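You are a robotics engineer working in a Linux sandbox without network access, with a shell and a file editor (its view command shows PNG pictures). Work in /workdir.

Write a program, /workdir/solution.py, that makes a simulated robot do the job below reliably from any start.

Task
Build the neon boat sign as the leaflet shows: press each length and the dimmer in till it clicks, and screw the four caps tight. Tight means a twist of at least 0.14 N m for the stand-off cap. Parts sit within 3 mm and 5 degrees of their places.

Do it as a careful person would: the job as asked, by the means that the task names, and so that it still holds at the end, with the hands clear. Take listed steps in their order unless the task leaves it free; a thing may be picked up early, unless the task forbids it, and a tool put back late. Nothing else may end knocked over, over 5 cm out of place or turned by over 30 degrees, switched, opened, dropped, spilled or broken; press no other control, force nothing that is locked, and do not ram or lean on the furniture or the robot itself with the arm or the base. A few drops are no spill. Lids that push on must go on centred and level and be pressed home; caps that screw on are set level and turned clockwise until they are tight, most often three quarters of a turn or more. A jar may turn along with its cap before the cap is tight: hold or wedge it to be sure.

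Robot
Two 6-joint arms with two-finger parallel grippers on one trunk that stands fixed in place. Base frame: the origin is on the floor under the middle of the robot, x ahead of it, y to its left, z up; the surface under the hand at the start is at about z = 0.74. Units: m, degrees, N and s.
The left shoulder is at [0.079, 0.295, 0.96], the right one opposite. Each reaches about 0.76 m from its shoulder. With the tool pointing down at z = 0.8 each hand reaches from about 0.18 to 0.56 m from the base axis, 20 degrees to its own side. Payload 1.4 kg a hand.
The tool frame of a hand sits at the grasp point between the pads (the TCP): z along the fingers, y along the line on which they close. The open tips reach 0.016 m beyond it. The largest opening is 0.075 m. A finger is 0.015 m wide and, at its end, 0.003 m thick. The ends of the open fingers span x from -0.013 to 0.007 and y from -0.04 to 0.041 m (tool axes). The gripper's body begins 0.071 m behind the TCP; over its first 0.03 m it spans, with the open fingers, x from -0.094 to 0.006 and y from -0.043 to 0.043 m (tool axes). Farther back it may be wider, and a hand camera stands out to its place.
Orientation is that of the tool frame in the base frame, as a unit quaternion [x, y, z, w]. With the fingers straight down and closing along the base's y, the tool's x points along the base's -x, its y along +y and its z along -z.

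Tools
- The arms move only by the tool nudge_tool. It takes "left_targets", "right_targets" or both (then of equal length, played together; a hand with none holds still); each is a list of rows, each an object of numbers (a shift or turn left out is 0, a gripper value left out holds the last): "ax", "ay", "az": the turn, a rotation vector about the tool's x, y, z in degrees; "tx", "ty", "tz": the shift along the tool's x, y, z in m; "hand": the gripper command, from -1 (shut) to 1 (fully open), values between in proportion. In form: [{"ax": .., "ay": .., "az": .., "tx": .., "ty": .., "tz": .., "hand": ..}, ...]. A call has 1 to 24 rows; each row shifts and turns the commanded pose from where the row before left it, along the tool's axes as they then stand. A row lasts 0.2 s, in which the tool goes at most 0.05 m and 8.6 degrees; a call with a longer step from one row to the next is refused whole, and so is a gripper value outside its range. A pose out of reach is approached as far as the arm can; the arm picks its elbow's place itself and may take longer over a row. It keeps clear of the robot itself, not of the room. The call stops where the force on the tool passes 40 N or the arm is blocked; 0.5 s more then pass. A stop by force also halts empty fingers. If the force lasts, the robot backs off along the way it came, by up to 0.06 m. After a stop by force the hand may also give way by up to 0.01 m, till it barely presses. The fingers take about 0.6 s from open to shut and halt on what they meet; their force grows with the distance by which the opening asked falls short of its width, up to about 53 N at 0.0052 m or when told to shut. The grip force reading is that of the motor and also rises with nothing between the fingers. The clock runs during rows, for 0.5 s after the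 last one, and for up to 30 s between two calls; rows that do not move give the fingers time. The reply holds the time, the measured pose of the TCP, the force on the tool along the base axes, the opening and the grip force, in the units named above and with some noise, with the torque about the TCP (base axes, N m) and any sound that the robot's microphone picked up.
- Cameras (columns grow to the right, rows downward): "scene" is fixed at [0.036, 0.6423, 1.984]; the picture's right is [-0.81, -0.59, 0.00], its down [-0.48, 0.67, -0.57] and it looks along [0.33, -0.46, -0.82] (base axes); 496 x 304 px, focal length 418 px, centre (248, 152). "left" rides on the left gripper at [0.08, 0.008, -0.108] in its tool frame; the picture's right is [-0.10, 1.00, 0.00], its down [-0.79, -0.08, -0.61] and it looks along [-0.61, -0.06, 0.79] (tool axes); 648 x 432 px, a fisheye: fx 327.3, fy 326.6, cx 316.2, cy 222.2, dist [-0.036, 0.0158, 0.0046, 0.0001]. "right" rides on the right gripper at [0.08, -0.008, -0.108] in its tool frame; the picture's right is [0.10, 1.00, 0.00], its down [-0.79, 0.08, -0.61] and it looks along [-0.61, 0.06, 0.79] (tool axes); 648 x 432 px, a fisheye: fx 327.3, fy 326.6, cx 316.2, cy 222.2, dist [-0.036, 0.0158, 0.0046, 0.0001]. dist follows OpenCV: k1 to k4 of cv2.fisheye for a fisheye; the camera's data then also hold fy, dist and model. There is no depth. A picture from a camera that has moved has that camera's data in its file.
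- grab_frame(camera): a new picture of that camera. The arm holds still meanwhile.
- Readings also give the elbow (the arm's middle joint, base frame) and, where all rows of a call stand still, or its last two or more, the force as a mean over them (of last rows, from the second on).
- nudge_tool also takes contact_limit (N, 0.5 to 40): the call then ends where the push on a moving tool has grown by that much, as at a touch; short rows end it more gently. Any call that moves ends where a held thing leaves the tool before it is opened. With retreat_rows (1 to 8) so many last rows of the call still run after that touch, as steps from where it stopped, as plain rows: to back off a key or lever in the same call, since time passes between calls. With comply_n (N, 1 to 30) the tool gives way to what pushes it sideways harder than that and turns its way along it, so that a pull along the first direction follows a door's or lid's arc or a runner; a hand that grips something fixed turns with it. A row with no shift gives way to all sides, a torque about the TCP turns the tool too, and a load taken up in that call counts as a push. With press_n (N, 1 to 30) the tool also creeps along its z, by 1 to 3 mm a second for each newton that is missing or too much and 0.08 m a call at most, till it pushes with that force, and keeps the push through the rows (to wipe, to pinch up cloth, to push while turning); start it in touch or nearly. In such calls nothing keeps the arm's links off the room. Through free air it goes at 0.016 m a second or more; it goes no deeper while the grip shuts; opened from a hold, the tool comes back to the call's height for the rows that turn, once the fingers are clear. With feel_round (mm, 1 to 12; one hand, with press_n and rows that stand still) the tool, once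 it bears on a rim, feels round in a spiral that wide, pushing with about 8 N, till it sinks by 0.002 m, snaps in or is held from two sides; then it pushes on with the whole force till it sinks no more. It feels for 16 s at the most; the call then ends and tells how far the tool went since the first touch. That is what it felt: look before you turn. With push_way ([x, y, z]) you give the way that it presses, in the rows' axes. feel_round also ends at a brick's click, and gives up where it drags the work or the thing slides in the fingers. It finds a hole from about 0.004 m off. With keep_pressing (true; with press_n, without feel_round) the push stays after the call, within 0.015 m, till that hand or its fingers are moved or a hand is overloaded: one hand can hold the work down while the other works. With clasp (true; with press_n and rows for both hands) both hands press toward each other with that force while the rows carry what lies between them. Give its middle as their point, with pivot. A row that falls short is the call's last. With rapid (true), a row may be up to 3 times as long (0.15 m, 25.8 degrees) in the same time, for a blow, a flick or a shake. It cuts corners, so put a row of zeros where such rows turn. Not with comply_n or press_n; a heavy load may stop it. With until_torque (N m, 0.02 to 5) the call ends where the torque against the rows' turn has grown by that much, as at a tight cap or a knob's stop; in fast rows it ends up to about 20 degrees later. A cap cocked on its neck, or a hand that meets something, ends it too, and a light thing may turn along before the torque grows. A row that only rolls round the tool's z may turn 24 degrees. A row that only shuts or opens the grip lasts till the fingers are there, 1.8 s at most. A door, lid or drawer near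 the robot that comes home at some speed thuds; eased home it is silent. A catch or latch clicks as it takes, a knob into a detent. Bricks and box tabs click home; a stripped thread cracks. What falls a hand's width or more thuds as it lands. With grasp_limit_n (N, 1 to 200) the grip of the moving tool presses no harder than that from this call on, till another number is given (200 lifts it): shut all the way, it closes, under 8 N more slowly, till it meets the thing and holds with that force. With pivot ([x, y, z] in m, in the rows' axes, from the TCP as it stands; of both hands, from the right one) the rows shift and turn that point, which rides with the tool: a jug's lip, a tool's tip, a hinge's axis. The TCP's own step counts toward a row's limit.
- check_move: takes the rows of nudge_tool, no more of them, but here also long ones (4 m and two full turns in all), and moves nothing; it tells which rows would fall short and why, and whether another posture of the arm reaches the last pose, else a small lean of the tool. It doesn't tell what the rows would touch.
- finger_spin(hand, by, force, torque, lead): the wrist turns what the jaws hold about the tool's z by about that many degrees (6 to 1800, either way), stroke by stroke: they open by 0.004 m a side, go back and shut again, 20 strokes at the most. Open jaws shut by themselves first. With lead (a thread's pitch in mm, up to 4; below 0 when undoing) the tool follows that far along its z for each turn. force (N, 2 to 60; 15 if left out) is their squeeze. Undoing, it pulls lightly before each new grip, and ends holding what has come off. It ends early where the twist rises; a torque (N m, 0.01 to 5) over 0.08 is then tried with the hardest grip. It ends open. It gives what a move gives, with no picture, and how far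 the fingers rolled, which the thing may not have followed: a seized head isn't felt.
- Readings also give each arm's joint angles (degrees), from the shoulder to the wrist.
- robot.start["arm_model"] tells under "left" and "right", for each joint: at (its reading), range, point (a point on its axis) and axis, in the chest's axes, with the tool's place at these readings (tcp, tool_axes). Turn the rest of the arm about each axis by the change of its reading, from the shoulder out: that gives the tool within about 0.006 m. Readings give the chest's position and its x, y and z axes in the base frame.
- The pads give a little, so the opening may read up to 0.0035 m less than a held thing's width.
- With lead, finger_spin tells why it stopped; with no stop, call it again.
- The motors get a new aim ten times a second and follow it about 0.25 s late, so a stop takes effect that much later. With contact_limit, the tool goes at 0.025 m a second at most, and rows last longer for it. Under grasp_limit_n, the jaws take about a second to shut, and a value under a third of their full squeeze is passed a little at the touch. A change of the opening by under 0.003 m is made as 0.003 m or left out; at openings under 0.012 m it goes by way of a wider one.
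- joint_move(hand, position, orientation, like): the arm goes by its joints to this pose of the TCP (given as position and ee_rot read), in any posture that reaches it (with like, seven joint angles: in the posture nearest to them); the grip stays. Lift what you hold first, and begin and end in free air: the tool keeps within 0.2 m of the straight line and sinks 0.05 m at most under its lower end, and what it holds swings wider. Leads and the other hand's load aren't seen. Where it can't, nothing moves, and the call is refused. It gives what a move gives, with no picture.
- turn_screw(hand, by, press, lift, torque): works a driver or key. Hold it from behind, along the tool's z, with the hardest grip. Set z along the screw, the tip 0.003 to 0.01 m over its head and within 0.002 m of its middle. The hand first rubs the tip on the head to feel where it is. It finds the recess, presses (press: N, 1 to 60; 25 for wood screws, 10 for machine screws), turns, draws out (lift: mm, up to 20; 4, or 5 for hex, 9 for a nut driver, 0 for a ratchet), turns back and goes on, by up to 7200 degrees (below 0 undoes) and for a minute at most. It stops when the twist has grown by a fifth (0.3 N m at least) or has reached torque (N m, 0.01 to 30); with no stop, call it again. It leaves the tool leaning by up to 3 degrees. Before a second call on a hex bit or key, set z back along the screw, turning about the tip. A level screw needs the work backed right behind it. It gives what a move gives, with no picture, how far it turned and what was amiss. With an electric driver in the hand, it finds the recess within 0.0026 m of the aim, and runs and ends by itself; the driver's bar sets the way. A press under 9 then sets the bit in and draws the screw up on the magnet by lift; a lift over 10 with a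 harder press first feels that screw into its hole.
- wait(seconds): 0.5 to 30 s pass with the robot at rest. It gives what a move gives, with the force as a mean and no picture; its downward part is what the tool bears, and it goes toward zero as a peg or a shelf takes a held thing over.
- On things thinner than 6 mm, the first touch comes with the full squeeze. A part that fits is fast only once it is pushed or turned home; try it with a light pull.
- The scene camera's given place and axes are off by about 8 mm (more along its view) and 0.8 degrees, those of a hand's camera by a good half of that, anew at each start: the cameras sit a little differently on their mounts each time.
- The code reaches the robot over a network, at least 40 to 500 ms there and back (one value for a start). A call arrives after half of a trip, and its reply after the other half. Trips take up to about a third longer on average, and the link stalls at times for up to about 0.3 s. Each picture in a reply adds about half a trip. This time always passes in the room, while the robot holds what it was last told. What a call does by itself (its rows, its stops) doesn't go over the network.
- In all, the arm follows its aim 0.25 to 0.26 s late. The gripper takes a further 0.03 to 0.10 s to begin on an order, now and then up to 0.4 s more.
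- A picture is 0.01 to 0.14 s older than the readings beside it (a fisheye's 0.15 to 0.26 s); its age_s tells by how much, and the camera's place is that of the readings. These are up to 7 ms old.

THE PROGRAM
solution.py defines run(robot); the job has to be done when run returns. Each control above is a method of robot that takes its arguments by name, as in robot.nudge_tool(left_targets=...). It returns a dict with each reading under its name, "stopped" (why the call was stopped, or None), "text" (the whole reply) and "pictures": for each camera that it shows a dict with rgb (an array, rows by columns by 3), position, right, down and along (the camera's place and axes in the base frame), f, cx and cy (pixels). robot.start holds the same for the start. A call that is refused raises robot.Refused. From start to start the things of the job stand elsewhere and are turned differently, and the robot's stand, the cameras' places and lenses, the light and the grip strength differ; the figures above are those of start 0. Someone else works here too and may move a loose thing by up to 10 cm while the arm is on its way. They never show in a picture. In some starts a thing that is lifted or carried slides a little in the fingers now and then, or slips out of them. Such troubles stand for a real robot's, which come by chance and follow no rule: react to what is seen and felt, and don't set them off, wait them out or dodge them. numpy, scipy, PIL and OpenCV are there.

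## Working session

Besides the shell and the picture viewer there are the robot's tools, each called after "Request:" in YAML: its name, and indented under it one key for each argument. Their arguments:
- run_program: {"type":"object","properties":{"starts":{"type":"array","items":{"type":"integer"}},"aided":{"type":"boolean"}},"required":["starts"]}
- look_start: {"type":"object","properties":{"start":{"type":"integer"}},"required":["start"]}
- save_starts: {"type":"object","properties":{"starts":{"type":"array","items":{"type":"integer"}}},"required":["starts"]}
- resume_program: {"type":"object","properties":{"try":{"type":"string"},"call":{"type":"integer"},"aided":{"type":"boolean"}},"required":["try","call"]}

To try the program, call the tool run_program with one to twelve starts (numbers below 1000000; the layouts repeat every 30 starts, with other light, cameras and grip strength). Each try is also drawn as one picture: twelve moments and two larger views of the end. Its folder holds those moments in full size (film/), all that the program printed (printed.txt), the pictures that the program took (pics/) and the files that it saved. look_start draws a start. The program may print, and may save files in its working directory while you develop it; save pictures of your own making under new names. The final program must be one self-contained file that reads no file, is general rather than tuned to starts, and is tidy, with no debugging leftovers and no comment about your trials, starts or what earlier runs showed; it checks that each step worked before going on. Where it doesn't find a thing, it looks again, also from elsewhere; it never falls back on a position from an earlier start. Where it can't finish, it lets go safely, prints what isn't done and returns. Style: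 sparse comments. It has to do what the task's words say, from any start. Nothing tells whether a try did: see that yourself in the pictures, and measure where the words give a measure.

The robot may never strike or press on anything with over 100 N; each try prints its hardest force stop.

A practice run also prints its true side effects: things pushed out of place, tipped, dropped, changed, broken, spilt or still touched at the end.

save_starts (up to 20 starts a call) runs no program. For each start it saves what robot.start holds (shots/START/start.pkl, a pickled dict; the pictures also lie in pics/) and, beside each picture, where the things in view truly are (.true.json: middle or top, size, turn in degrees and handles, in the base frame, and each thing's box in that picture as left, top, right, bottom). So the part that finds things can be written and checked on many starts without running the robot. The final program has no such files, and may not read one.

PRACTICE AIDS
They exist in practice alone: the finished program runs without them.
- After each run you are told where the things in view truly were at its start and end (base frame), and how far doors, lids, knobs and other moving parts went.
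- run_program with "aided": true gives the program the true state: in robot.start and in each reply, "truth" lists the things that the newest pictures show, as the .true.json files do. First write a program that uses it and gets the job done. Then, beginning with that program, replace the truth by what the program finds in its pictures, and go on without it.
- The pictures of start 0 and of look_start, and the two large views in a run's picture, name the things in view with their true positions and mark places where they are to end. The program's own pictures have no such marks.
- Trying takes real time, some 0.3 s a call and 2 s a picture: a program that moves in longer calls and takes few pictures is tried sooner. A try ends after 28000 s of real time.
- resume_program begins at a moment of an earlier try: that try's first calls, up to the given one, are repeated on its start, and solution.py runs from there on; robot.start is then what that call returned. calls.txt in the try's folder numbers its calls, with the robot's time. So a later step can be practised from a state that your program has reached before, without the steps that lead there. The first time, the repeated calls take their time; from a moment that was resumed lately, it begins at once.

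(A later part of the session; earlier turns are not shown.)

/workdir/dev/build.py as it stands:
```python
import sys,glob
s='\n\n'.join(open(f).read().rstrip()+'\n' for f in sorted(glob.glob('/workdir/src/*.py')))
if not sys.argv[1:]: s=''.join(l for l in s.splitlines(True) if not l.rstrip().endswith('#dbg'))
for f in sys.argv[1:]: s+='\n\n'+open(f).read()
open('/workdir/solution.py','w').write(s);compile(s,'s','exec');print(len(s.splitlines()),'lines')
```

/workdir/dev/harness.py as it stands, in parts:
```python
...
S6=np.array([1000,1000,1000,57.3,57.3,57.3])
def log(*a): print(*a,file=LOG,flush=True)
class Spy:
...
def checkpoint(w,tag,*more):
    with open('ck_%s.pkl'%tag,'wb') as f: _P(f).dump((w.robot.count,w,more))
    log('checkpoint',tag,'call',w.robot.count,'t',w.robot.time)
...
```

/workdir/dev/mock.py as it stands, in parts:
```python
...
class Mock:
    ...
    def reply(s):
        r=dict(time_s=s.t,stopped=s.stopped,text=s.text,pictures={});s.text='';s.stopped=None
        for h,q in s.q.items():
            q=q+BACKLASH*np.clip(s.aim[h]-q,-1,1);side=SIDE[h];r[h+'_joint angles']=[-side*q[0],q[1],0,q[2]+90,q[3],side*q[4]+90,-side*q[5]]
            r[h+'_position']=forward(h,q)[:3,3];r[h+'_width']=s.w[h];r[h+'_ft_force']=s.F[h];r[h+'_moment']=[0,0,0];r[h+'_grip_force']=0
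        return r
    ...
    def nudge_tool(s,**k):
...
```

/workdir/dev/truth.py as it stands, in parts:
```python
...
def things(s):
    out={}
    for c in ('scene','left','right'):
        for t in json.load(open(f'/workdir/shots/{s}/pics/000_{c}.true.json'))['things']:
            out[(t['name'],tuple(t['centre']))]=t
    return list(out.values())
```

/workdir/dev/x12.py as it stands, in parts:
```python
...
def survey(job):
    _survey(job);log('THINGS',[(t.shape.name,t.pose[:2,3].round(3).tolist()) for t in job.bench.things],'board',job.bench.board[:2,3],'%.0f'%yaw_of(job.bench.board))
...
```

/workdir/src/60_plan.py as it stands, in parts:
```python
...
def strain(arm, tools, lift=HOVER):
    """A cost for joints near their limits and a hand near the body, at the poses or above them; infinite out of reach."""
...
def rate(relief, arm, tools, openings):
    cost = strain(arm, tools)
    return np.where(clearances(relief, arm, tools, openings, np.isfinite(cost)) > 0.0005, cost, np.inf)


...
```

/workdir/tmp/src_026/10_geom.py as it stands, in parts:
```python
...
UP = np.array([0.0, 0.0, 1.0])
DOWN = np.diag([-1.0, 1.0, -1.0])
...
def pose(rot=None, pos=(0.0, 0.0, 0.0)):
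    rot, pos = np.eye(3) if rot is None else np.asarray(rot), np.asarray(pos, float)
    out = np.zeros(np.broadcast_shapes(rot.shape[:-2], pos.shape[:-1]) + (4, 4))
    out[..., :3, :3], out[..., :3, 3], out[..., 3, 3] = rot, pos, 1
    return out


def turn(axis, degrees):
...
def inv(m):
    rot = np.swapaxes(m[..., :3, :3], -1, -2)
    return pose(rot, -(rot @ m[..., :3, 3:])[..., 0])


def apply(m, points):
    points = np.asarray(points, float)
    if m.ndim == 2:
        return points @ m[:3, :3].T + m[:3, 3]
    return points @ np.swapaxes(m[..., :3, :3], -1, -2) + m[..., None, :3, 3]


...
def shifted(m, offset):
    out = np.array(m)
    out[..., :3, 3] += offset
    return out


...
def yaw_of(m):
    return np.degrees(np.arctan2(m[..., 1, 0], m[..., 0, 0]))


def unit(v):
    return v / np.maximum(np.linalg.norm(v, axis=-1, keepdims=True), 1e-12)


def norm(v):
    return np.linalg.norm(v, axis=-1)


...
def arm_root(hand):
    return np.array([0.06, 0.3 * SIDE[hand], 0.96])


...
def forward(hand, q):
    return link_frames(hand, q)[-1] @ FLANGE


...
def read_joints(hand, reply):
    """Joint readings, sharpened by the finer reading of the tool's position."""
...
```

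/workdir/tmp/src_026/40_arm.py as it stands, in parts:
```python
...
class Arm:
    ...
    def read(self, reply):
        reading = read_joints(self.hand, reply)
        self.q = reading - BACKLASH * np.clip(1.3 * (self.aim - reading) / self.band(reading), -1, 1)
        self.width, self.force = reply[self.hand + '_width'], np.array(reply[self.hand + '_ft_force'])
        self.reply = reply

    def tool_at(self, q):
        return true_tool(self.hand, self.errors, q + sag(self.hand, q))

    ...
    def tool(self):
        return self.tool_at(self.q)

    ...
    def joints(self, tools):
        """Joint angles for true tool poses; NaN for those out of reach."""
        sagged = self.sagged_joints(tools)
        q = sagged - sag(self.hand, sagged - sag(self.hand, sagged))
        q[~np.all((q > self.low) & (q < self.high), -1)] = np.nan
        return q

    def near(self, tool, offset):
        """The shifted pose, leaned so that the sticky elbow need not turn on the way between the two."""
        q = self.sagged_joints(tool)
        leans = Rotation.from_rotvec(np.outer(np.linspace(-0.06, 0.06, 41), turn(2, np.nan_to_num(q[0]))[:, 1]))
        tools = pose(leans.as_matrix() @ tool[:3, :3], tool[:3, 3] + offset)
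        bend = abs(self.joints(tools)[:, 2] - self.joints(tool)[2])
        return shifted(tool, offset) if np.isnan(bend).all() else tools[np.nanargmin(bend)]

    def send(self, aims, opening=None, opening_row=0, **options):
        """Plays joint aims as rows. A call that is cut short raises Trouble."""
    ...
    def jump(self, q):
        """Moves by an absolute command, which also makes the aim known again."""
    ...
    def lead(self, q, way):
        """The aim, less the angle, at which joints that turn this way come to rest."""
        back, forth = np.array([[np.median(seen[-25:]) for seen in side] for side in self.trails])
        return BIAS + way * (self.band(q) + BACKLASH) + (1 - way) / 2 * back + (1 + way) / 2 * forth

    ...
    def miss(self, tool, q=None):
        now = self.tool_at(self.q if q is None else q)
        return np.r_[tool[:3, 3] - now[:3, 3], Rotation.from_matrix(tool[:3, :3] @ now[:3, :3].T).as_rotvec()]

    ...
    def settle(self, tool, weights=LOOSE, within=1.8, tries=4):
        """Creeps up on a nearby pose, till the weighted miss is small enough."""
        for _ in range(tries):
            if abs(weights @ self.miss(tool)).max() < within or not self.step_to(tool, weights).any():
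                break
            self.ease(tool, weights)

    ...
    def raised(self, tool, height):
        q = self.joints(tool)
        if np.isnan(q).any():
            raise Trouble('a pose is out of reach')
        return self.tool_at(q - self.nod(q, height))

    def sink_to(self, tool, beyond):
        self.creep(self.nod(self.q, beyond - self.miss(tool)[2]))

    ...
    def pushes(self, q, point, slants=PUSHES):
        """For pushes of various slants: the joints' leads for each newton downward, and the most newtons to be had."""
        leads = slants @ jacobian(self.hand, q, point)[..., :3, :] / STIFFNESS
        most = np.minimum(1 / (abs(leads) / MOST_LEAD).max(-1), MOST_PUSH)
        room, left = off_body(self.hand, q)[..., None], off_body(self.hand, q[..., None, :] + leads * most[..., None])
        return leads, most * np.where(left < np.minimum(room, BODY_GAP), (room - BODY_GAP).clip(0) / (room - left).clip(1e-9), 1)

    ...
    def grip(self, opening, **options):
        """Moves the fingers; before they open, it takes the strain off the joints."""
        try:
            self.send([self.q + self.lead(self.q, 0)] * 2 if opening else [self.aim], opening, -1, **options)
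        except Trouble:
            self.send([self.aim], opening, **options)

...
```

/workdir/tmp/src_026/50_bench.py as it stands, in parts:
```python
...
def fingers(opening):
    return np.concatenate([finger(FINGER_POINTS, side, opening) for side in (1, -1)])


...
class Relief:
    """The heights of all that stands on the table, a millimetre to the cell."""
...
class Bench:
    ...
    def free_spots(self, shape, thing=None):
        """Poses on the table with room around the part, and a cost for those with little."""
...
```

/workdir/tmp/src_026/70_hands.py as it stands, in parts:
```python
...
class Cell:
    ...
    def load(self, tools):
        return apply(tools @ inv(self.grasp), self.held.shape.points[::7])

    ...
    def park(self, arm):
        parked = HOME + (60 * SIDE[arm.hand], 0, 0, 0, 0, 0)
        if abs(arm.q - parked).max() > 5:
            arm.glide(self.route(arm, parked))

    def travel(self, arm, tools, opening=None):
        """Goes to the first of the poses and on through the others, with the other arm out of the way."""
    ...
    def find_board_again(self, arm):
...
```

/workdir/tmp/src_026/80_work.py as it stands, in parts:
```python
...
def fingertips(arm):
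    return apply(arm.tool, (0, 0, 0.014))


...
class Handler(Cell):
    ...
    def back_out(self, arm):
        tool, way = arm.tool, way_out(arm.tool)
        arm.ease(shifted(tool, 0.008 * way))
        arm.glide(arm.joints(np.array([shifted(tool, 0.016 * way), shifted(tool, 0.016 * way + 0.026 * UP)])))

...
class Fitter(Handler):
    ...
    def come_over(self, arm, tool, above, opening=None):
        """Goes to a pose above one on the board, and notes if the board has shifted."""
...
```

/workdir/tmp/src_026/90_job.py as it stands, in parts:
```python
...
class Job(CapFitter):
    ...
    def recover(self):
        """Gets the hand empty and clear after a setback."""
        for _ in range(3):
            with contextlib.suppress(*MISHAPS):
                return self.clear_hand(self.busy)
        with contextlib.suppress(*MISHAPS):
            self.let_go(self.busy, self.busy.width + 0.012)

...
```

```bash
cd /workdir; cat dev/x13.py | cut -c1-260; cat dev/load.py | head -20 | cut -c1-200; cat dev/truth.py | cut -c1-200; python3 - <<'E'
exec(open('/workdir/dev/truth.py').read()) if 0 else None
E
python3 - <<'E'
exec(open('/workdir/dev/load.py').read());exec(open('/workdir/dev/truth.py').read())
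print(' | '.join('%d:%.2f,%.2f,%d'%(s,*[ (t['centre'][0],t['centre'][1],t['yaw']) for t in things(s) if 'board' in t['name']][0]) for s in range(30)))
E
```

```text
class Enough(Exception): pass
KEYS={}
for _s in range(40):
    _d=pickle.load(open('/workdir/shots/%d/start.pkl'%_s,'rb'));KEYS[(*np.round(_d['left_position'],4),*np.round(_d['right_position'],4))]=_s
# r=roll only, n=normal, p=no in-grip press, g=regrip first, c=cap at stud rank (few strokes)
PLAN={1:'r4 r3 n6 c0',10:'r9 r10 n6 n11',12:'r7 r4 n1 c3',20:'r2 r3 p6 c0',28:'r4 r9 p5 c1',0:'r4 r10 p8 c3',26:'r7 r2 g6 p12',18:'r3 r10 n5 p1',16:'r9 r7 n8 c3',22:'r4 r2 n6 p11'}
_adv=Job.advance
def advance(job,places):
    if job.robot.time>job.limit or open('log.txt').read().count('TROUBLE')>10: raise Enough
    if job.mode=='r' and all(t.shape is t.shape.upright for t in job.bench.things if t.shape.upright is places[0].shape): raise Lost('rolled')
    checkpoint(job,'c%d'%job.robot.count)
    _adv(job,places)
Job.advance=advance
_press=Job.press
def press(job,arm,middle):
    if job.mode in 'pg' and job.held: return
    _press(job,arm,middle)
Job.press=press
_pp=plan_press
def plan_press(bench,arms,place,failed):
    return _pp(bench,arms,place,failed+[Move('poke',0,None,None,None)]*4*(MODE[0]=='g'))
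MODE=['']
@guarded
def run(robot):
    global MOST_TURN,LEAST_TURN
    k=np.r_[robot.start['left_position'],robot.start['right_position']];s=KEYS[min(KEYS,key=lambda a:norm(k-a))];log('start',s)
    robot=Spy(robot);job=Job(robot);job.survey();checkpoint(job,'survey');job.limit=420
    log('THINGS',[(t.shape.name,t.pose[:2,3].round(3).tolist()) for t in job.bench.things])
    G=groups(job);studs=sorted(G[-1],key=lambda p:min(norm((job.bench.board@p.seat)[:2,3]-arm_root(h)[:2]) for h in SIDE))
    MOST_TURN=330
    _st=Job.screw_tight
    def screw(job,place):
        try: _st(job,place)
        except Trouble as t:
            if 'screw tight' not in str(t): raise
            place.state='seated'
    Job.screw_tight=screw
    try:
        for item in PLAN[s].split():
            job.mode,i=item[0],int(item[1:]);MODE[0]=job.mode
            job.fill(studs[i:i+1] if job.mode=='c' else G[i] if i!=11 else sorted(G[i],key=lambda p:-(job.bench.board@p.seat)[0,3])[:1])
    except Enough: pass
    log('END',robot.time)
import glob,pickle,time,sys,json
for _f in sorted(glob.glob('/workdir/src/*.py')):
    exec(compile(open(_f).read(),_f,'exec'))
np.set_printoptions(precision=3,suppress=True,linewidth=200)
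def draw(picture,frame,shape,im,col=(255,0,255),sc=1):
    pts,_,_=outline_in(picture,frame,shape)
    for u in picture.pixels(frame,pts): cv2.circle(im,tuple(int(round(c*16)) for c in (u+.5)*sc-.5),12,col,-1,cv2.LINE_AA,4)
import json,numpy as np
def things(s):
    out={}
    for c in ('scene','left','right'):
        for t in json.load(open(f'/workdir/shots/{s}/pics/000_{c}.true.json'))['things']:
            out[(t['name'],tuple(t['centre']))]=t
    return list(out.values())
0:0.49,-0.05,-90 | 1:0.39,-0.17,-174 | 2:0.39,-0.06,-97 | 3:0.41,-0.20,-92 | 4:0.50,-0.04,-92 | 5:0.38,-0.07,-175 | 6:0.46,0.00,-90 | 7:0.50,-0.05,-90 | 8:0.40,-0.10,-90 | 9:0.40,-0.05,-90 | 10:0.49,-0.14,-89 | 11:0.53,0.01,-93 | 12:0.48,0.05,-93 | 13:0.49,-0.05,-90 | 14:0.42,-0.09,-85 | 15:0.41,-0.14,-87 | 16:0.51,-0.17,-83 | 17:0.51,-0.04,-89 | 18:0.37,-0.05,-90 | 19:0.48,-0.16,-88 | 20:0.41,-0.14,85 | 21:0.40,0.10,-90 | 22:0.51,-0.17,-91 | 23:0.40,-0.00,-91 | 24:0.41,-0.13,-88 | 25:0.45,0.00,-90 | 26:0.49,-0.10,-90 | 27:0.44,-0.12,-94 | 28:0.38,-0.02,99 | 29:0.47,-0.01,-91
```

```bash
cd /workdir; cat > dev/x16.py <<'E'
KEYS={}
for _s in range(40):
    _d=pickle.load(open('/workdir/shots/%d/start.pkl'%_s,'rb'));KEYS[(*np.round(_d['left_position'],4),*np.round(_d['right_position'],4))]=_s
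def tip_pose(arm,point,pitch,head=0):
    away=point-arm_root(arm.hand);rot=turn(2,np.degrees(np.arctan2(away[1],away[0]))+head)@turn(1,-pitch)@DOWN
    p=fingers(0)@rot.T;return pose(rot,point-p[p[:,2]<p[:,2].min()+.0005].mean(0))
def raw(job,arm,n,**k):
    r=job.robot.nudge_tool(**{arm.hand+'_targets':[{'tx':0.0}]*n},**k);q=read_joints(arm.hand,r)
    log('   raw',k.keys(),'t %.1f'%r['time_s'],'F',r[arm.hand+'_ft_force'],'M',r[arm.hand+'_moment'],'dq',q-arm.q,'dp',(arm.tool_at(q)-arm.tool)[:3,3]*1000)
def presses(job,arm,pitches,slants):
    for pitch,slant in zip(pitches,slants):
        board=job.bench.board;point=apply(board,(0.012,0.124,0));tool=tip_pose(arm,point,pitch)
        if not np.isfinite(strain(arm,tool[None],0.02)[0]): log('unreachable',pitch);continue
        try:
            board=job.come_over(arm,inv(board)@tool,arm.near(tool,0.02*UP),0.0);tool=board@inv(job.bench.board)@tool
            log('PRESS pitch',pitch,'slant',slant,'board',board[:2,3]*1000,yaw_of(board),'most',arm.pushes(arm.q,fingertips(arm))[1][[112,:][0]] if 0 else arm.pushes(arm.q,fingertips(arm))[1].max(),'q',arm.q)
            arm.settle(arm.raised(tool,0.008));arm.sink_to(tool,0.002);rest=arm.aim;log('  touch F',arm.force)
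            out=unit((point-arm_root(arm.hand))*(1,1,0));way=unit(slant*out-UP)@forward(arm.hand,arm.aim)[:3,:3]
            for n in (10,20): raw(job,arm,n,press_n=30.0,push_way=[float(w) for w in way])
            arm.jump(rest);job.back_out(arm)
        except (Trouble,job.robot.Refused) as t: log('TROUBLE',t);arm.adrift=True;job.recover()
def drag(job,arm,spot,dist,force):
    board=job.bench.board;point=apply(board,spot);tool=tip_pose(arm,point,5)
    board=job.come_over(arm,inv(board)@tool,arm.near(tool,0.02*UP),0.0);arm.settle(arm.raised(tool,0.008));arm.sink_to(tool,0.002)
    q0=arm.q;path=arm.joints(np.array([shifted(arm.tool,(-d,0,0)) for d in np.arange(0.005,dist,0.005)]))
    for chunk in np.array_split(path,4):
        aims=[q+arm.lead(q,np.sign(q-q0))+arm.pushes(q,arm.tool_at(q)[:3,3],np.array([(0,0,-1.)]))[0][0]*force for q in chunk]
        arm.send(aims);log('  drag at',arm.tool[:3,3]*1000,'F',arm.force)
    arm.grip(0.002);job.back_out(arm);job.find_board_again(arm);log('BOARD now',job.bench.board[:2,3],yaw_of(job.bench.board))
@guarded
def run(robot):
    k=np.r_[robot.start['left_position'],robot.start['right_position']];s=KEYS[min(KEYS,key=lambda a:norm(k-a))];log('start',s)
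    robot=Spy(robot);job=Job(robot);job.survey();checkpoint(job,'survey');L,R=job.arms.values()
    log('board',job.bench.board[:2,3],yaw_of(job.bench.board))
    if s==11: presses(job,L,(41,47),(0,0.3))
    if s==17: presses(job,R,(33,47),(0,0.15))
    if s==4: presses(job,L,(41,33),(0.3,0.15))
    if s==7: drag(job,R,(0,0,0),0.09,10)
    if s==22: drag(job,R,(-0.1,0,0),0.12,14)
    for arm in (L,R): job.park(arm)
    log('END',robot.time)
E
sed -i "s/arm.pushes(arm.q,fingertips(arm))\[1\]\[\[112,:\]\[0\]\] if 0 else //" dev/x16.py; python3 dev/build.py dev/harness.py dev/x16.py
```

```text
2380 lines
```

Request:
run_program:
  starts: [11,17,4,7,22]
  aided: true

```text
start 11: the program ran to its end; ended at 119 s after 68 calls; force stops 0; side effects: none; picture: runs/027_start11/film.png
truly, at the start (base frame, m): sign backboard middle [0.532, 0.013, 0.758], turned -93.0 degrees; neon wave middle [0.337, -0.063, 0.748], turned 98.0 degrees; neon wave middle [0.414, -0.366, 0.748], turned -168.0 degrees; neon hull middle [0.344, 0.318, 0.748], turned -72.0 degrees; neon deck line middle [0.595, 0.47, 0.746], turned -99.0 degrees; neon mast middle [0.391, 0.546, 0.746], turned 47.0 degrees; neon pennant middle [0.509, 0.419, 0.746], turned -112.0 degrees; neon mainsail middle [0.689, 0.314, 0.748], turned -60.0 degrees; neon jib middle [0.538, 0.315, 0.748], turned 92.0 degrees; neon sun middle [0.641, -0.235, 0.748], turned -173.0 degrees; neon horizon middle [0.361, -0.261, 0.746], turned -156.0 degrees; long neon gleam middle [0.338, 0.095, 0.746], turned -84.0 degrees; short neon gleam middle [0.449, 0.444, 0.746], turned -31.0 degrees; neon gull middle [0.55, -0.456, 0.748], turned 79.0 degrees; neon gull middle [0.6, -0.38, 0.748],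 turned -117.0 degrees; dimmer middle [0.433, 0.31, 0.75], turned -174.0 degrees
truly, at the end (base frame, m): sign backboard middle [0.532, 0.013, 0.758], turned -93.0 degrees; neon wave middle [0.337, -0.063, 0.748], turned 98.0 degrees; neon wave middle [0.414, -0.366, 0.748], turned -168.0 degrees; neon hull middle [0.344, 0.318, 0.748], turned -72.0 degrees; neon deck line middle [0.595, 0.47, 0.746], turned -99.0 degrees; neon mast middle [0.391, 0.546, 0.746], turned 47.0 degrees; neon pennant middle [0.509, 0.419, 0.746], turned -112.0 degrees; neon sun middle [0.641, -0.235, 0.748], turned -173.0 degrees; neon horizon middle [0.361, -0.261, 0.746], turned -156.0 degrees; neon gull middle [0.55, -0.456, 0.748], turned 79.0 degrees; neon gull middle [0.6, -0.38, 0.748], turned -117.0 degrees; stand-off cap middle [0.537, -0.266, 0.746], turned -97.0 degrees; stand-off cap middle [0.725, -0.448, 0.746], turned 55.0 degrees; stand-off cap middle [0.482, -0.283, 0.746], turned 42.0 degrees; stand-off cap middle [0.385, -0.452, 0.746], turned 70.0 degrees

start 17: the program ran to its end; ended at 141 s after 75 calls; force stops 1, the hardest at 40 N; side effects: none; picture: runs/027_start17/film.png
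truly, at the start (base frame, m): sign backboard middle [0.509, -0.038, 0.758], turned -89.0 degrees; neon wave middle [0.318, -0.305, 0.748], turned -90.0 degrees; neon wave middle [0.383, -0.335, 0.748], turned -79.0 degrees; neon hull middle [0.339, 0.254, 0.748], turned -91.0 degrees; neon deck line middle [0.712, 0.185, 0.746], turned -117.0 degrees; neon mast middle [0.404, 0.28, 0.748], turned 19.0 degrees; neon pennant middle [0.396, 0.419, 0.746], turned 157.0 degrees; neon mainsail middle [0.543, 0.219, 0.748], turned -12.0 degrees; neon jib middle [0.589, 0.431, 0.748], turned 94.0 degrees; neon sun middle [0.615, -0.337, 0.748], turned -56.0 degrees; neon horizon middle [0.707, -0.46, 0.746], turned 121.0 degrees; long neon gleam middle [0.461, 0.437, 0.746], turned -60.0 degrees; short neon gleam middle [0.539, 0.356, 0.746], turned 49.0 degrees; neon gull middle [0.418, -0.557, 0.748], turned -135.0 degrees; neon gull middle [0.474, -0.428, 0.748], turned 61.0 degrees; dimmer middle [0.481, 0.335, 0.75], turned -176.0 degrees
truly, at the end (base frame, m): sign backboard middle [0.503, -0.041, 0.758], turned -90.0 degrees; neon wave middle [0.318, -0.305, 0.748], turned -90.0 degrees; neon wave middle [0.383, -0.335, 0.748], turned -79.0 degrees; neon hull middle [0.339, 0.254, 0.748], turned -91.0 degrees; neon deck line middle [0.712, 0.185, 0.746], turned -117.0 degrees; neon mast middle [0.404, 0.28, 0.748], turned 19.0 degrees; neon pennant middle [0.396, 0.419, 0.746], turned 157.0 degrees; neon mainsail middle [0.543, 0.219, 0.748], turned -12.0 degrees; neon jib middle [0.589, 0.431, 0.748], turned 94.0 degrees; neon sun middle [0.615, -0.337, 0.748], turned -56.0 degrees; neon horizon middle [0.707, -0.46, 0.746], turned 121.0 degrees; long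 neon gleam middle [0.461, 0.437, 0.746], turned -60.0 degrees; short neon gleam middle [0.539, 0.356, 0.746], turned 49.0 degrees; neon gull middle [0.418, -0.557, 0.748], turned -135.0 degrees; neon gull middle [0.474, -0.428, 0.748], turned 61.0 degrees; dimmer middle [0.481, 0.335, 0.75], turned -176.0 degrees

start 4: the program ran to its end; ended at 93 s after 53 calls; force stops 0; side effects: none; picture: runs/027_start4/film.png
truly, at the start (base frame, m): sign backboard middle [0.499, -0.045, 0.758], turned -92.0 degrees; neon wave middle [0.326, -0.534, 0.748], turned 94.0 degrees; neon wave middle [0.358, -0.364, 0.748], turned -55.0 degrees; neon hull middle [0.343, 0.287, 0.748], turned -83.0 degrees; neon deck line middle [0.508, 0.257, 0.746], turned 81.0 degrees; neon mast middle [0.404, 0.236, 0.748], turned 2.0 degrees; neon pennant middle [0.402, 0.423, 0.746], turned 83.0 degrees; neon mainsail middle [0.607, 0.462, 0.748], turned -36.0 degrees; neon jib middle [0.642, 0.233, 0.748], turned -10.0 degrees; neon sun middle [0.722, -0.385, 0.748], turned -69.0 degrees; neon horizon middle [0.542, -0.493, 0.746], turned 179.0 degrees; long neon gleam middle [0.511, 0.422, 0.746], turned 106.0 degrees; short neon gleam middle [0.325, 0.464, 0.746], turned 143.0 degrees; neon gull middle [0.311, -0.177, 0.748], turned -66.0 degrees; neon gull middle [0.423, -0.571, 0.748], turned -137.0 degrees; dimmer middle [0.449, 0.483, 0.75], turned -49.0 degrees
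truly, at the end (base frame, m): sign backboard middle [0.499, -0.045, 0.758], turned -92.0 degrees; neon wave middle [0.326, -0.534, 0.748], turned 94.0 degrees; neon wave middle [0.358, -0.364, 0.748], turned -55.0 degrees; neon hull middle [0.343, 0.287, 0.748], turned -83.0 degrees; neon deck line middle [0.508, 0.257, 0.746], turned 81.0 degrees; neon mast middle [0.404, 0.236, 0.748], turned 2.0 degrees; neon pennant middle [0.402, 0.423, 0.746], turned 83.0 degrees; neon mainsail middle [0.607, 0.462, 0.748], turned -36.0 degrees; neon jib middle [0.642, 0.233, 0.748], turned -10.0 degrees; neon sun middle [0.722, -0.385, 0.748], turned -69.0 degrees; neon horizon middle [0.542, -0.493, 0.746], turned 179.0 degrees; long neon gleam middle [0.511, 0.422, 0.746], turned 106.0 degrees; short neon gleam middle [0.325, 0.464, 0.746], turned 143.0 degrees; neon gull middle [0.311, -0.177, 0.748], turned -66.0 degrees; neon gull middle [0.423, -0.571, 0.748], turned -137.0 degrees; dimmer middle [0.449, 0.483, 0.75], turned -49.0 degrees

start 7: the program ran to its end; ended at 81 s after 52 calls; force stops 0; side effects: none; picture: runs/027_start7/film.png
truly, at the start (base frame, m): sign backboard middle [0.499, -0.05, 0.758], turned -90.0 degrees; neon wave middle [0.362, -0.345, 0.748], turned -83.0 degrees; neon wave middle [0.597, -0.412, 0.748], turned -172.0 degrees; neon hull middle [0.36, 0.275, 0.748], turned 71.0 degrees; neon deck line middle [0.324, -0.057, 0.746], turned 81.0 degrees; neon mast middle [0.54, 0.443, 0.746], turned 79.0 degrees; neon pennant middle [0.389, 0.49, 0.746], turned 61.0 degrees; neon mainsail middle [0.531, 0.209, 0.748], turned -85.0 degrees; neon jib middle [0.544, 0.327, 0.748], turned -6.0 degrees; neon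 sun middle [0.464, -0.382, 0.748], turned -117.0 degrees; neon horizon middle [0.342, -0.555, 0.746], turned -128.0 degrees; long neon gleam middle [0.653, 0.174, 0.746], turned -157.0 degrees; short neon gleam middle [0.373, 0.414, 0.746], turned 63.0 degrees; neon gull middle [0.371, -0.455, 0.748], turned 24.0 degrees; neon gull middle [0.515, -0.485, 0.748], turned -25.0 degrees; dimmer middle [0.674, 0.374, 0.75], turned 94.0 degrees
truly, at the end (base frame, m): sign backboard middle [0.499, -0.05, 0.758], turned -90.0 degrees; neon wave middle [0.362, -0.345, 0.748], turned -83.0 degrees; neon wave middle [0.597, -0.412, 0.748], turned -172.0 degrees; neon hull middle [0.36, 0.275, 0.748], turned 71.0 degrees; neon deck line middle [0.324, -0.057, 0.746], turned 81.0 degrees; neon mast middle [0.54, 0.443, 0.746], turned 79.0 degrees; neon pennant middle [0.389, 0.49, 0.746], turned 61.0 degrees; neon mainsail middle [0.531, 0.209, 0.748], turned -85.0 degrees; neon jib middle [0.544, 0.327, 0.748], turned -6.0 degrees; neon sun middle [0.464, -0.382, 0.748], turned -117.0 degrees; neon horizon middle [0.342, -0.555, 0.746], turned -128.0 degrees; long neon gleam middle [0.653, 0.174, 0.746], turned -157.0 degrees; short neon gleam middle [0.373, 0.414, 0.746], turned 63.0 degrees; neon gull middle [0.371, -0.455, 0.748], turned 24.0 degrees; neon gull middle [0.515, -0.485, 0.748], turned -25.0 degrees; stand-off cap middle [0.591, -0.342, 0.746], turned 13.0 degrees
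y", line 2377, in run
    if s==7: drag(job,R,(0,0,0),0.09,10)
             ~~~~^^^^^^^^^^^^^^^^^^^^^^^
  File "solution.py", line 2363, in drag
    board=job.come_over(arm,inv(board)@tool,arm.near(tool,0.02*UP),0.0);arm.settle(arm.raised(tool,0.008));arm.sink_to(tool,0.002)
  File "solution.py", line 1909, in come_over
    self.travel(arm, [shifted(board @ tool, HOVER * UP), above], opening)
    ~~~~~~~~~~~^^^^^^^^^^^^^^^^^^^^^^^^^^^^^^^^^^^^^^^^^^^^^^^^^^^^^^^^^^
  File "solution.py", line 1575, in travel
    raise Trouble('a pose is out of reach')
<run_path>.Trouble: a pose is out of reach

start 22: the program ran to its end; ended at 82 s after 47 calls; force stops 0; side effects: none; picture: runs/027_start22/film.png
truly, at the start (base frame, m): sign backboard middle [0.514, -0.169, 0.758], turned -91.0 degrees; neon wave middle [0.328, -0.461, 0.748], turned -101.0 degrees; neon wave middle [0.607, -0.603, 0.748], turned -81.0 degrees; neon hull middle [0.394, 0.185, 0.748], turned -100.0 degrees; neon deck line middle [0.46, 0.113, 0.748], turned -83.0 degrees; neon mast middle [0.462, 0.332, 0.746], turned -173.0 degrees; neon pennant middle [0.739, 0.147, 0.746], turned -131.0 degrees; neon mainsail middle [0.544, 0.122, 0.748], turned -90.0 degrees; neon jib middle [0.649, 0.333, 0.748], turned 179.0 degrees; neon sun middle [0.451, -0.454, 0.748], turned -120.0 degrees; neon horizon middle [0.686, -0.481, 0.746], turned -5.0 degrees; long neon gleam middle [0.657, 0.156, 0.746], turned 4.0 degrees; short neon gleam middle [0.401, 0.325, 0.746], turned 74.0 degrees; neon gull middle [0.421, -0.712, 0.748], turned -137.0 degrees; neon gull middle [0.402, -0.555, 0.748], turned 2.0 degrees; dimmer middle [0.555, 0.263, 0.75], turned 32.0 degrees
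truly, at the end (base frame, m): sign backboard middle [0.514, -0.169, 0.758], turned -91.0 degrees; neon wave middle [0.328, -0.461, 0.748], turned -101.0 degrees; neon wave middle [0.607, -0.603, 0.748], turned -81.0 degrees; neon hull middle [0.394, 0.185, 0.748], turned -100.0 degrees; neon deck line middle [0.46, 0.113, 0.748], turned -83.0 degrees; neon mast middle [0.462, 0.332, 0.746], turned -173.0 degrees; neon mainsail middle [0.544, 0.122, 0.748], turned -90.0 degrees; neon jib middle [0.649, 0.333, 0.748], turned 179.0 degrees; neon sun middle [0.451, -0.454, 0.748], turned -120.0 degrees; neon horizon middle [0.686, -0.481, 0.746], turned -5.0 degrees; long neon gleam middle [0.657, 0.156, 0.746], turned 4.0 degrees; neon gull middle [0.421, -0.712, 0.748], turned -137.0 degrees; neon gull middle [0.402, -0.555, 0.748], turned 2.0 degrees; dimmer middle [0.555, 0.263, 0.75], turned 32.0 degrees; stand-off cap middle [0.337, -0.592, 0.746], turned -87.0 degrees; stand-off cap middle [0.566, -0.447, 0.746], turned -35.0 degrees
 2378, in run
    if s==22: drag(job,R,(-0.1,0,0),0.12,14)
              ~~~~^^^^^^^^^^^^^^^^^^^^^^^^^^
  File "solution.py", line 2363, in drag
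    board=job.come_over(arm,inv(board)@tool,arm.near(tool,0.02*UP),0.0);arm.settle(arm.raised(tool,0.008));arm.sink_to(tool,0.002)
  File "solution.py", line 1909, in come_over
    self.travel(arm, [shifted(board @ tool, HOVER * UP), above], opening)
    ~~~~~~~~~~~^^^^^^^^^^^^^^^^^^^^^^^^^^^^^^^^^^^^^^^^^^^^^^^^^^^^^^^^^^
  File "solution.py", line 1575, in travel
    raise Trouble('a pose is out of reach')
<run_path>.Trouble: a pose is out of reach
```

```bash
cd /workdir; for s in 11 17 4; do echo == $s; awk '/^board/{f=1} f' runs/027_start$s/log.txt | grep -v "  board " | cut -c1-330; done
```

```text
== 11
board [0.54 0.01] -93.77644347866848
unreachable 41
PRESS pitch 47 slant 0.3 board [540.04   5.7 ] -93.79305810137735 most 23.827322015564686 q [-28.46  76.77 -57.64  26.33   1.08   2.63]
  touch F [-4.8  2.2  3.6]
  #62 nudge_tool: left hand out of reach, approached as far as the arm can: row 7 (row 7: the arm is stretched; short by 0.0 m and 0.0 degrees)
   raw dict_keys(['press_n', 'push_way']) t 107.4 F [-2.4, -0.3, 7.0] M [0.53, 0.78, 0.01] dq [  0.14  12.61 -19.61   6.22   0.01  -0.17] dp [ 12.47  -4.23 -25.03]
  #63 nudge_tool: left hand out of reach, approached as far as the arm can: row 1 (row 1: the arm is stretched; short by 0.0 m and 0.0 degrees)
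   raw dict_keys(['press_n', 'push_way']) t 108.2 F [-1.6, 0.0, 11.1] M [0.97, 1.61, 0.0] dq [  0.16  11.47 -21.01   4.67  -0.09  -0.16] dp [ 24.17 -10.29   2.42]
END 118.9
== 17
board [ 0.51 -0.04] -89.26047774940712
PRESS pitch 33 slant 0 board [510.69 -40.82] -89.35091204870919 most 26.202991324412206 q [ 23.78  73.05 -57.58  40.52   0.7   -0.87]
  touch F [-9.3 -4.4  4.8]
   raw dict_keys(['press_n', 'push_way']) t 110.1 F [-16.2, -6.7, 20.2] M [0.0, 0.15, -0.01] dq [ 0.06  1.52 -1.72 -0.44 -0.1  -0.06] dp [ 3.75  1.97 -4.98]
  #61 nudge_tool: right hand out of reach, approached as far as the arm can: row 15 (row 15: the arm is stretched; short by 0.0 m and 0.0 degrees)
   raw dict_keys(['press_n', 'push_way']) t 113.8 F [-7.3, -2.7, 23.8] M [0.02, 0.3, 0.01] dq [ -0.03  14.91 -18.83  -4.15  -0.69  -0.06] dp [ 37.68  13.69 -35.83]
  ADRIFT [-0.03 -0.34 -2.76  1.02 -0.02  0.37]
PRESS pitch 47 slant 0.15 board [507.09 -41.01] -89.41215833621649 most 22.654270610698244 q [ 23.77  56.6  -17.81   2.97   0.8   -0.86]
  touch F [-3.6 -2.6  4. ]
   raw dict_keys(['press_n', 'push_way']) t 128.0 F [-10.5, -4.7, 19.7] M [-1.12, 2.46, 0.03] dq [ 0.11  5.79 -6.6  -1.56 -0.1   0.07] dp [ 19.94   9.73 -14.46]
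  #71 nudge_tool: stopped in row 11 (right hand): the force on the tool passed its limit at 40 N (the readings are from after the stop); the commanded pose is now the measured one
   raw dict_keys(['press_n', 'push_way']) t 130.8 F [1.3, 0.2, 2.8] M [-0.26, 0.49, -0.23] dq [ -0.46   8.36 -10.96  -0.44  -1.32   1.46] dp [ 32.99   5.87 -16.51]
END 140.6
== 4
board [ 0.49 -0.05] -92.25875118089309
unreachable 41
unreachable 33
END 92.9
```

```bash
cd /workdir; python3 - <<'E'
s=open('dev/x16.py').read()
s=s[:s.index('def raw(')]+'''
def presses(job,arm,modes):
    spots,crowd=job.bench.free_spots(job.bench.places[-1].shape);at=spots[:,:3,3];d=norm(at[:,:2]-arm_root(arm.hand)[:2])
    tools=np.array([tip_pose(arm,p,37) for p in at]);cost=crowd+(abs(d-.64)/.01)**2+rate(Relief(job.bench),arm,shifted(tools,.003*UP),0.0)/10
    tool=tools[cost.argmin()];log('spot',at[cost.argmin()],d[cost.argmin()],cost.min())
    for mode in modes:
        try:
            job.travel(arm,[shifted(tool,.03*UP),arm.near(tool,.015*UP)],0.0)
            arm.settle(arm.raised(tool,0.008));arm.sink_to(tool,0.004);rest=arm.aim;log('MODE',mode,'touch F',arm.force,'q',arm.q);q0=arm.q;p0=arm.tool[:3,3]
            lead=arm.pushes(arm.q,fingertips(arm),np.array([(0,0,-1.)]))[0][0]
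            for F in (8,16,24):
                aim=q0+lead*F;opt=dict(mode)
                if 'press_n' in opt: opt.update(press_n=float(F),push_way=[float(w) for w in -UP@forward(arm.hand,arm.aim)[:3,:3]])
                if 'jump' in opt: arm.jump(aim)
                else: arm.send([*np.linspace(arm.aim,aim,4)[1:],aim,aim],**opt)
                log('  F',F,arm.force,'M',arm.reply[arm.hand+'_moment'],'lead',aim-arm.q,'dq',arm.q-q0,'dp',(arm.tool[:3,3]-p0)*1000,'t',job.robot.time)
        except (Trouble,job.robot.Refused) as t: log('TROUBLE',t,'F',arm.force)
        arm.jump(rest);job.back_out(arm)
def drag(job,arm,spot,dist,force,pitch,way):
    board=job.bench.board;point=apply(board,spot);tool=tip_pose(arm,point,pitch)
    board=job.come_over(arm,inv(board)@tool,arm.near(tool,0.02*UP),0.0 if force else 0.025);arm.settle(arm.raised(tool,0.008));arm.sink_to(tool,0.002*bool(force))
    if not force: arm.grip(0,grasp_limit_n=20);log('w',arm.width)
    q0=arm.q;path=arm.joints(np.array([shifted(arm.tool,d*np.array(way)) for d in np.arange(0.005,dist,0.005)]))
    for chunk in np.array_split(path,4):
        aims=[q+arm.lead(q,np.sign(q-q0))+arm.pushes(q,arm.tool_at(q)[:3,3],np.array([(0,0,-1.)]))[0][0]*force for q in chunk]
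        arm.send(aims);log('  drag at',arm.tool[:3,3]*1000,'F',arm.force,'miss',arm.miss(arm.tool_at(chunk[-1]))*S6)
    arm.grip(0.002 if force else 0.02);job.back_out(arm);job.find_board_again(arm);log('BOARD now',job.bench.board[:2,3],yaw_of(job.bench.board))
@guarded
def run(robot):
    k=np.r_[robot.start['left_position'],robot.start['right_position']];s=KEYS[min(KEYS,key=lambda a:norm(k-a))];log('start',s)
    robot=Spy(robot);job=Job(robot);job.survey();checkpoint(job,'survey');L,R=job.arms.values()
    log('board',job.bench.board[:2,3],yaw_of(job.bench.board))
    if s==11: presses(job,R,[{},dict(press_n=1),dict(contact_limit=40.)])
    if s==17: presses(job,R,[dict(comply_n=30.),dict(press_n=1),dict(until_torque=5.)])
    if s==4: presses(job,R,[dict(rapid=True),dict(jump=1),dict(comply_n=30.)])
    if s==16: drag(job,R,(0,0,0),0.09,8,15,(-1,0,0))
    if s==22: drag(job,R,(0.16,-0.115,0),0.1,0,0,(-1,0,0))
    for arm in (L,R): job.park(arm)
    log('END',robot.time)
'''
open('dev/x16.py','w').write(s)
E
python3 dev/build.py dev/harness.py dev/x16.py; for s in 11 16 22; do rm -rf tmp/m$s; done; (OMP_NUM_THREADS=1 timeout 200 python3 dev/mock.py 11 >/dev/null 2>&1; tail -15 tmp/m11/log.txt | cut -c1-200) & (OMP_NUM_THREADS=1 python3 dev/mock.py 16 > /dev/null 2>&1; tail -7 tmp/m16/log.txt | cut -c1-200;  OMP_NUM_THREADS=1 python3 dev/mock.py 22 > /dev/null 2>&1; tail -7 tmp/m22/log.txt | cut -c1-200); wait
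```

```text
2384 lines
  board 23 281 0.94 [ 1.28  0.15 -0.09  0.03 -0.02 -0.14] sd [0.09 0.05 0.08]
  drag at [ 508.82 -162.43  781.69] F [ 29.26   7.13 -10.59] miss [-24.74  -0.76   0.02   0.01  -0.    -0.08]
  drag at [ 508.82 -162.43  781.69] F [ 50.48  11.73 -24.15] miss [-44.74  -0.76   0.02   0.01  -0.    -0.08]
  drag at [ 508.82 -162.43  781.69] F [ 70.81  15.83 -37.37] miss [-64.74  -0.76   0.02   0.01  -0.    -0.08]
  drag at [ 508.82 -162.43  781.69] F [ 89.73  19.24 -49.8 ] miss [-84.74  -0.76   0.02   0.01  -0.    -0.08]
BOARD now [ 0.51 -0.16] -82.29716668326529
END 115.20000000000064
board [0.54 0.02] -92.83651102257052
spot [ 0.46 -0.79  0.74] 0.6366160538346484 0.24833233501000052
MODE {} touch F [-0.83  1.01  1.46] q [-50.34  75.65 -50.54  28.82  -1.23   1.67]
  F 8 [ 1.02 -1.24  2.67] M [0, 0, 0] lead [ 0.15  3.56  2.09  5.42  0.12 -0.01] dq [-0.15  0.    0.    0.   -0.01  0.02] dp [-1.27 -1.05 -0.02] t 92.20000000000043
  F 16 [ 1.36 -1.65 10.67] M [0, 0, 0] lead [ 0.15  7.12  4.19 10.84  0.23 -0.01] dq [-0.15  0.    0.    0.   -0.01  0.02] dp [-1.28 -1.06 -0.02] t 94.00000000000044
  F 24 [ 1.5  -1.81 18.89] M [0, 0, 0] lead [ 0.15 10.68  6.28 16.25  0.34 -0.  ] dq [-0.15  0.    0.    0.   -0.01  0.02] dp [-1.28 -1.06 -0.02] t 95.80000000000045
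MODE {'press_n': 1} touch F [-0.82  1.    1.44] q [-50.42  75.52 -50.31  28.76  -1.02   1.51]
  F 8 [ 1.02 -1.24  2.75] M [0, 0, 0] lead [ 0.04  3.56  2.09  5.41  0.08 -0.02] dq [-0.04  0.    0.    0.    0.01  0.02] dp [-0.35 -0.28 -0.02] t 108.80000000000052
  F 16 [ 1.03 -1.24 11.04] M [0, 0, 0] lead [ 0.04  7.11  4.18 10.82  0.17 -0.01] dq [-0.04  0.    0.    0.    0.01  0.02] dp [-0.35 -0.28 -0.02] t 110.60000000000053
  F 24 [ 1.43 -1.73 18.89] M [0, 0, 0] lead [ 0.04 10.67  6.28 16.23  0.26 -0.01] dq [-0.04  0.    0.    0.    0.01  0.02] dp [-0.35 -0.28 -0.02] t 112.40000000000055
MODE {'contact_limit': 40.0} touch F [-0.74  0.89  1.29] q [-50.46  75.58 -50.45  28.9   -0.57   0.98]
  F 8 [ 1.07 -1.3   2.67] M [0, 0, 0] lead [-0.02  3.56  2.09  5.4   0.05  0.02] dq [ 0.02  0.    0.   -0.    0.   -0.02] dp [ 0.16  0.13 -0.  ] t 125.20000000000061
  F 16 [ 1.28 -1.55 10.78] M [0, 0, 0] lead [-0.02  7.11  4.18 10.8   0.1   0.03] dq [ 0.02  0.    0.    0.    0.   -0.02] dp [ 0.16  0.13 -0.  ] t 127.00000000000063
  F 24 [ 1.35 -1.64 18.96] M [0, 0, 0] lead [-0.02 10.67  6.28 16.2   0.16  0.04] dq [ 0.02  0.    0.    0.    0.   -0.02] dp [ 0.15  0.13 -0.  ] t 128.80000000000064
END 137.8000000000004
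w 0.0
  drag at [ 374.96 -326.31  781.96] F [0. 0. 0.] miss [-0.5   0.15  0.39  0.1   0.03 -0.04]
  drag at [ 349.88 -326.25  781.99] F [0. 0. 0.] miss [-0.41  0.09  0.36  0.09  0.03 -0.03]
  drag at [ 323.47 -326.22  781.84] F [0. 0. 0.] miss [ 1.    0.06  0.51  0.09 -0.23 -0.04]
  drag at [ 304.3  -326.58  782.12] F [0. 0. 0.] miss [ 0.17  0.42  0.23  0.1  -0.03  0.09]
BOARD now [ 0.52 -0.17] -90.63906979800966
END 113.80000000000062
```

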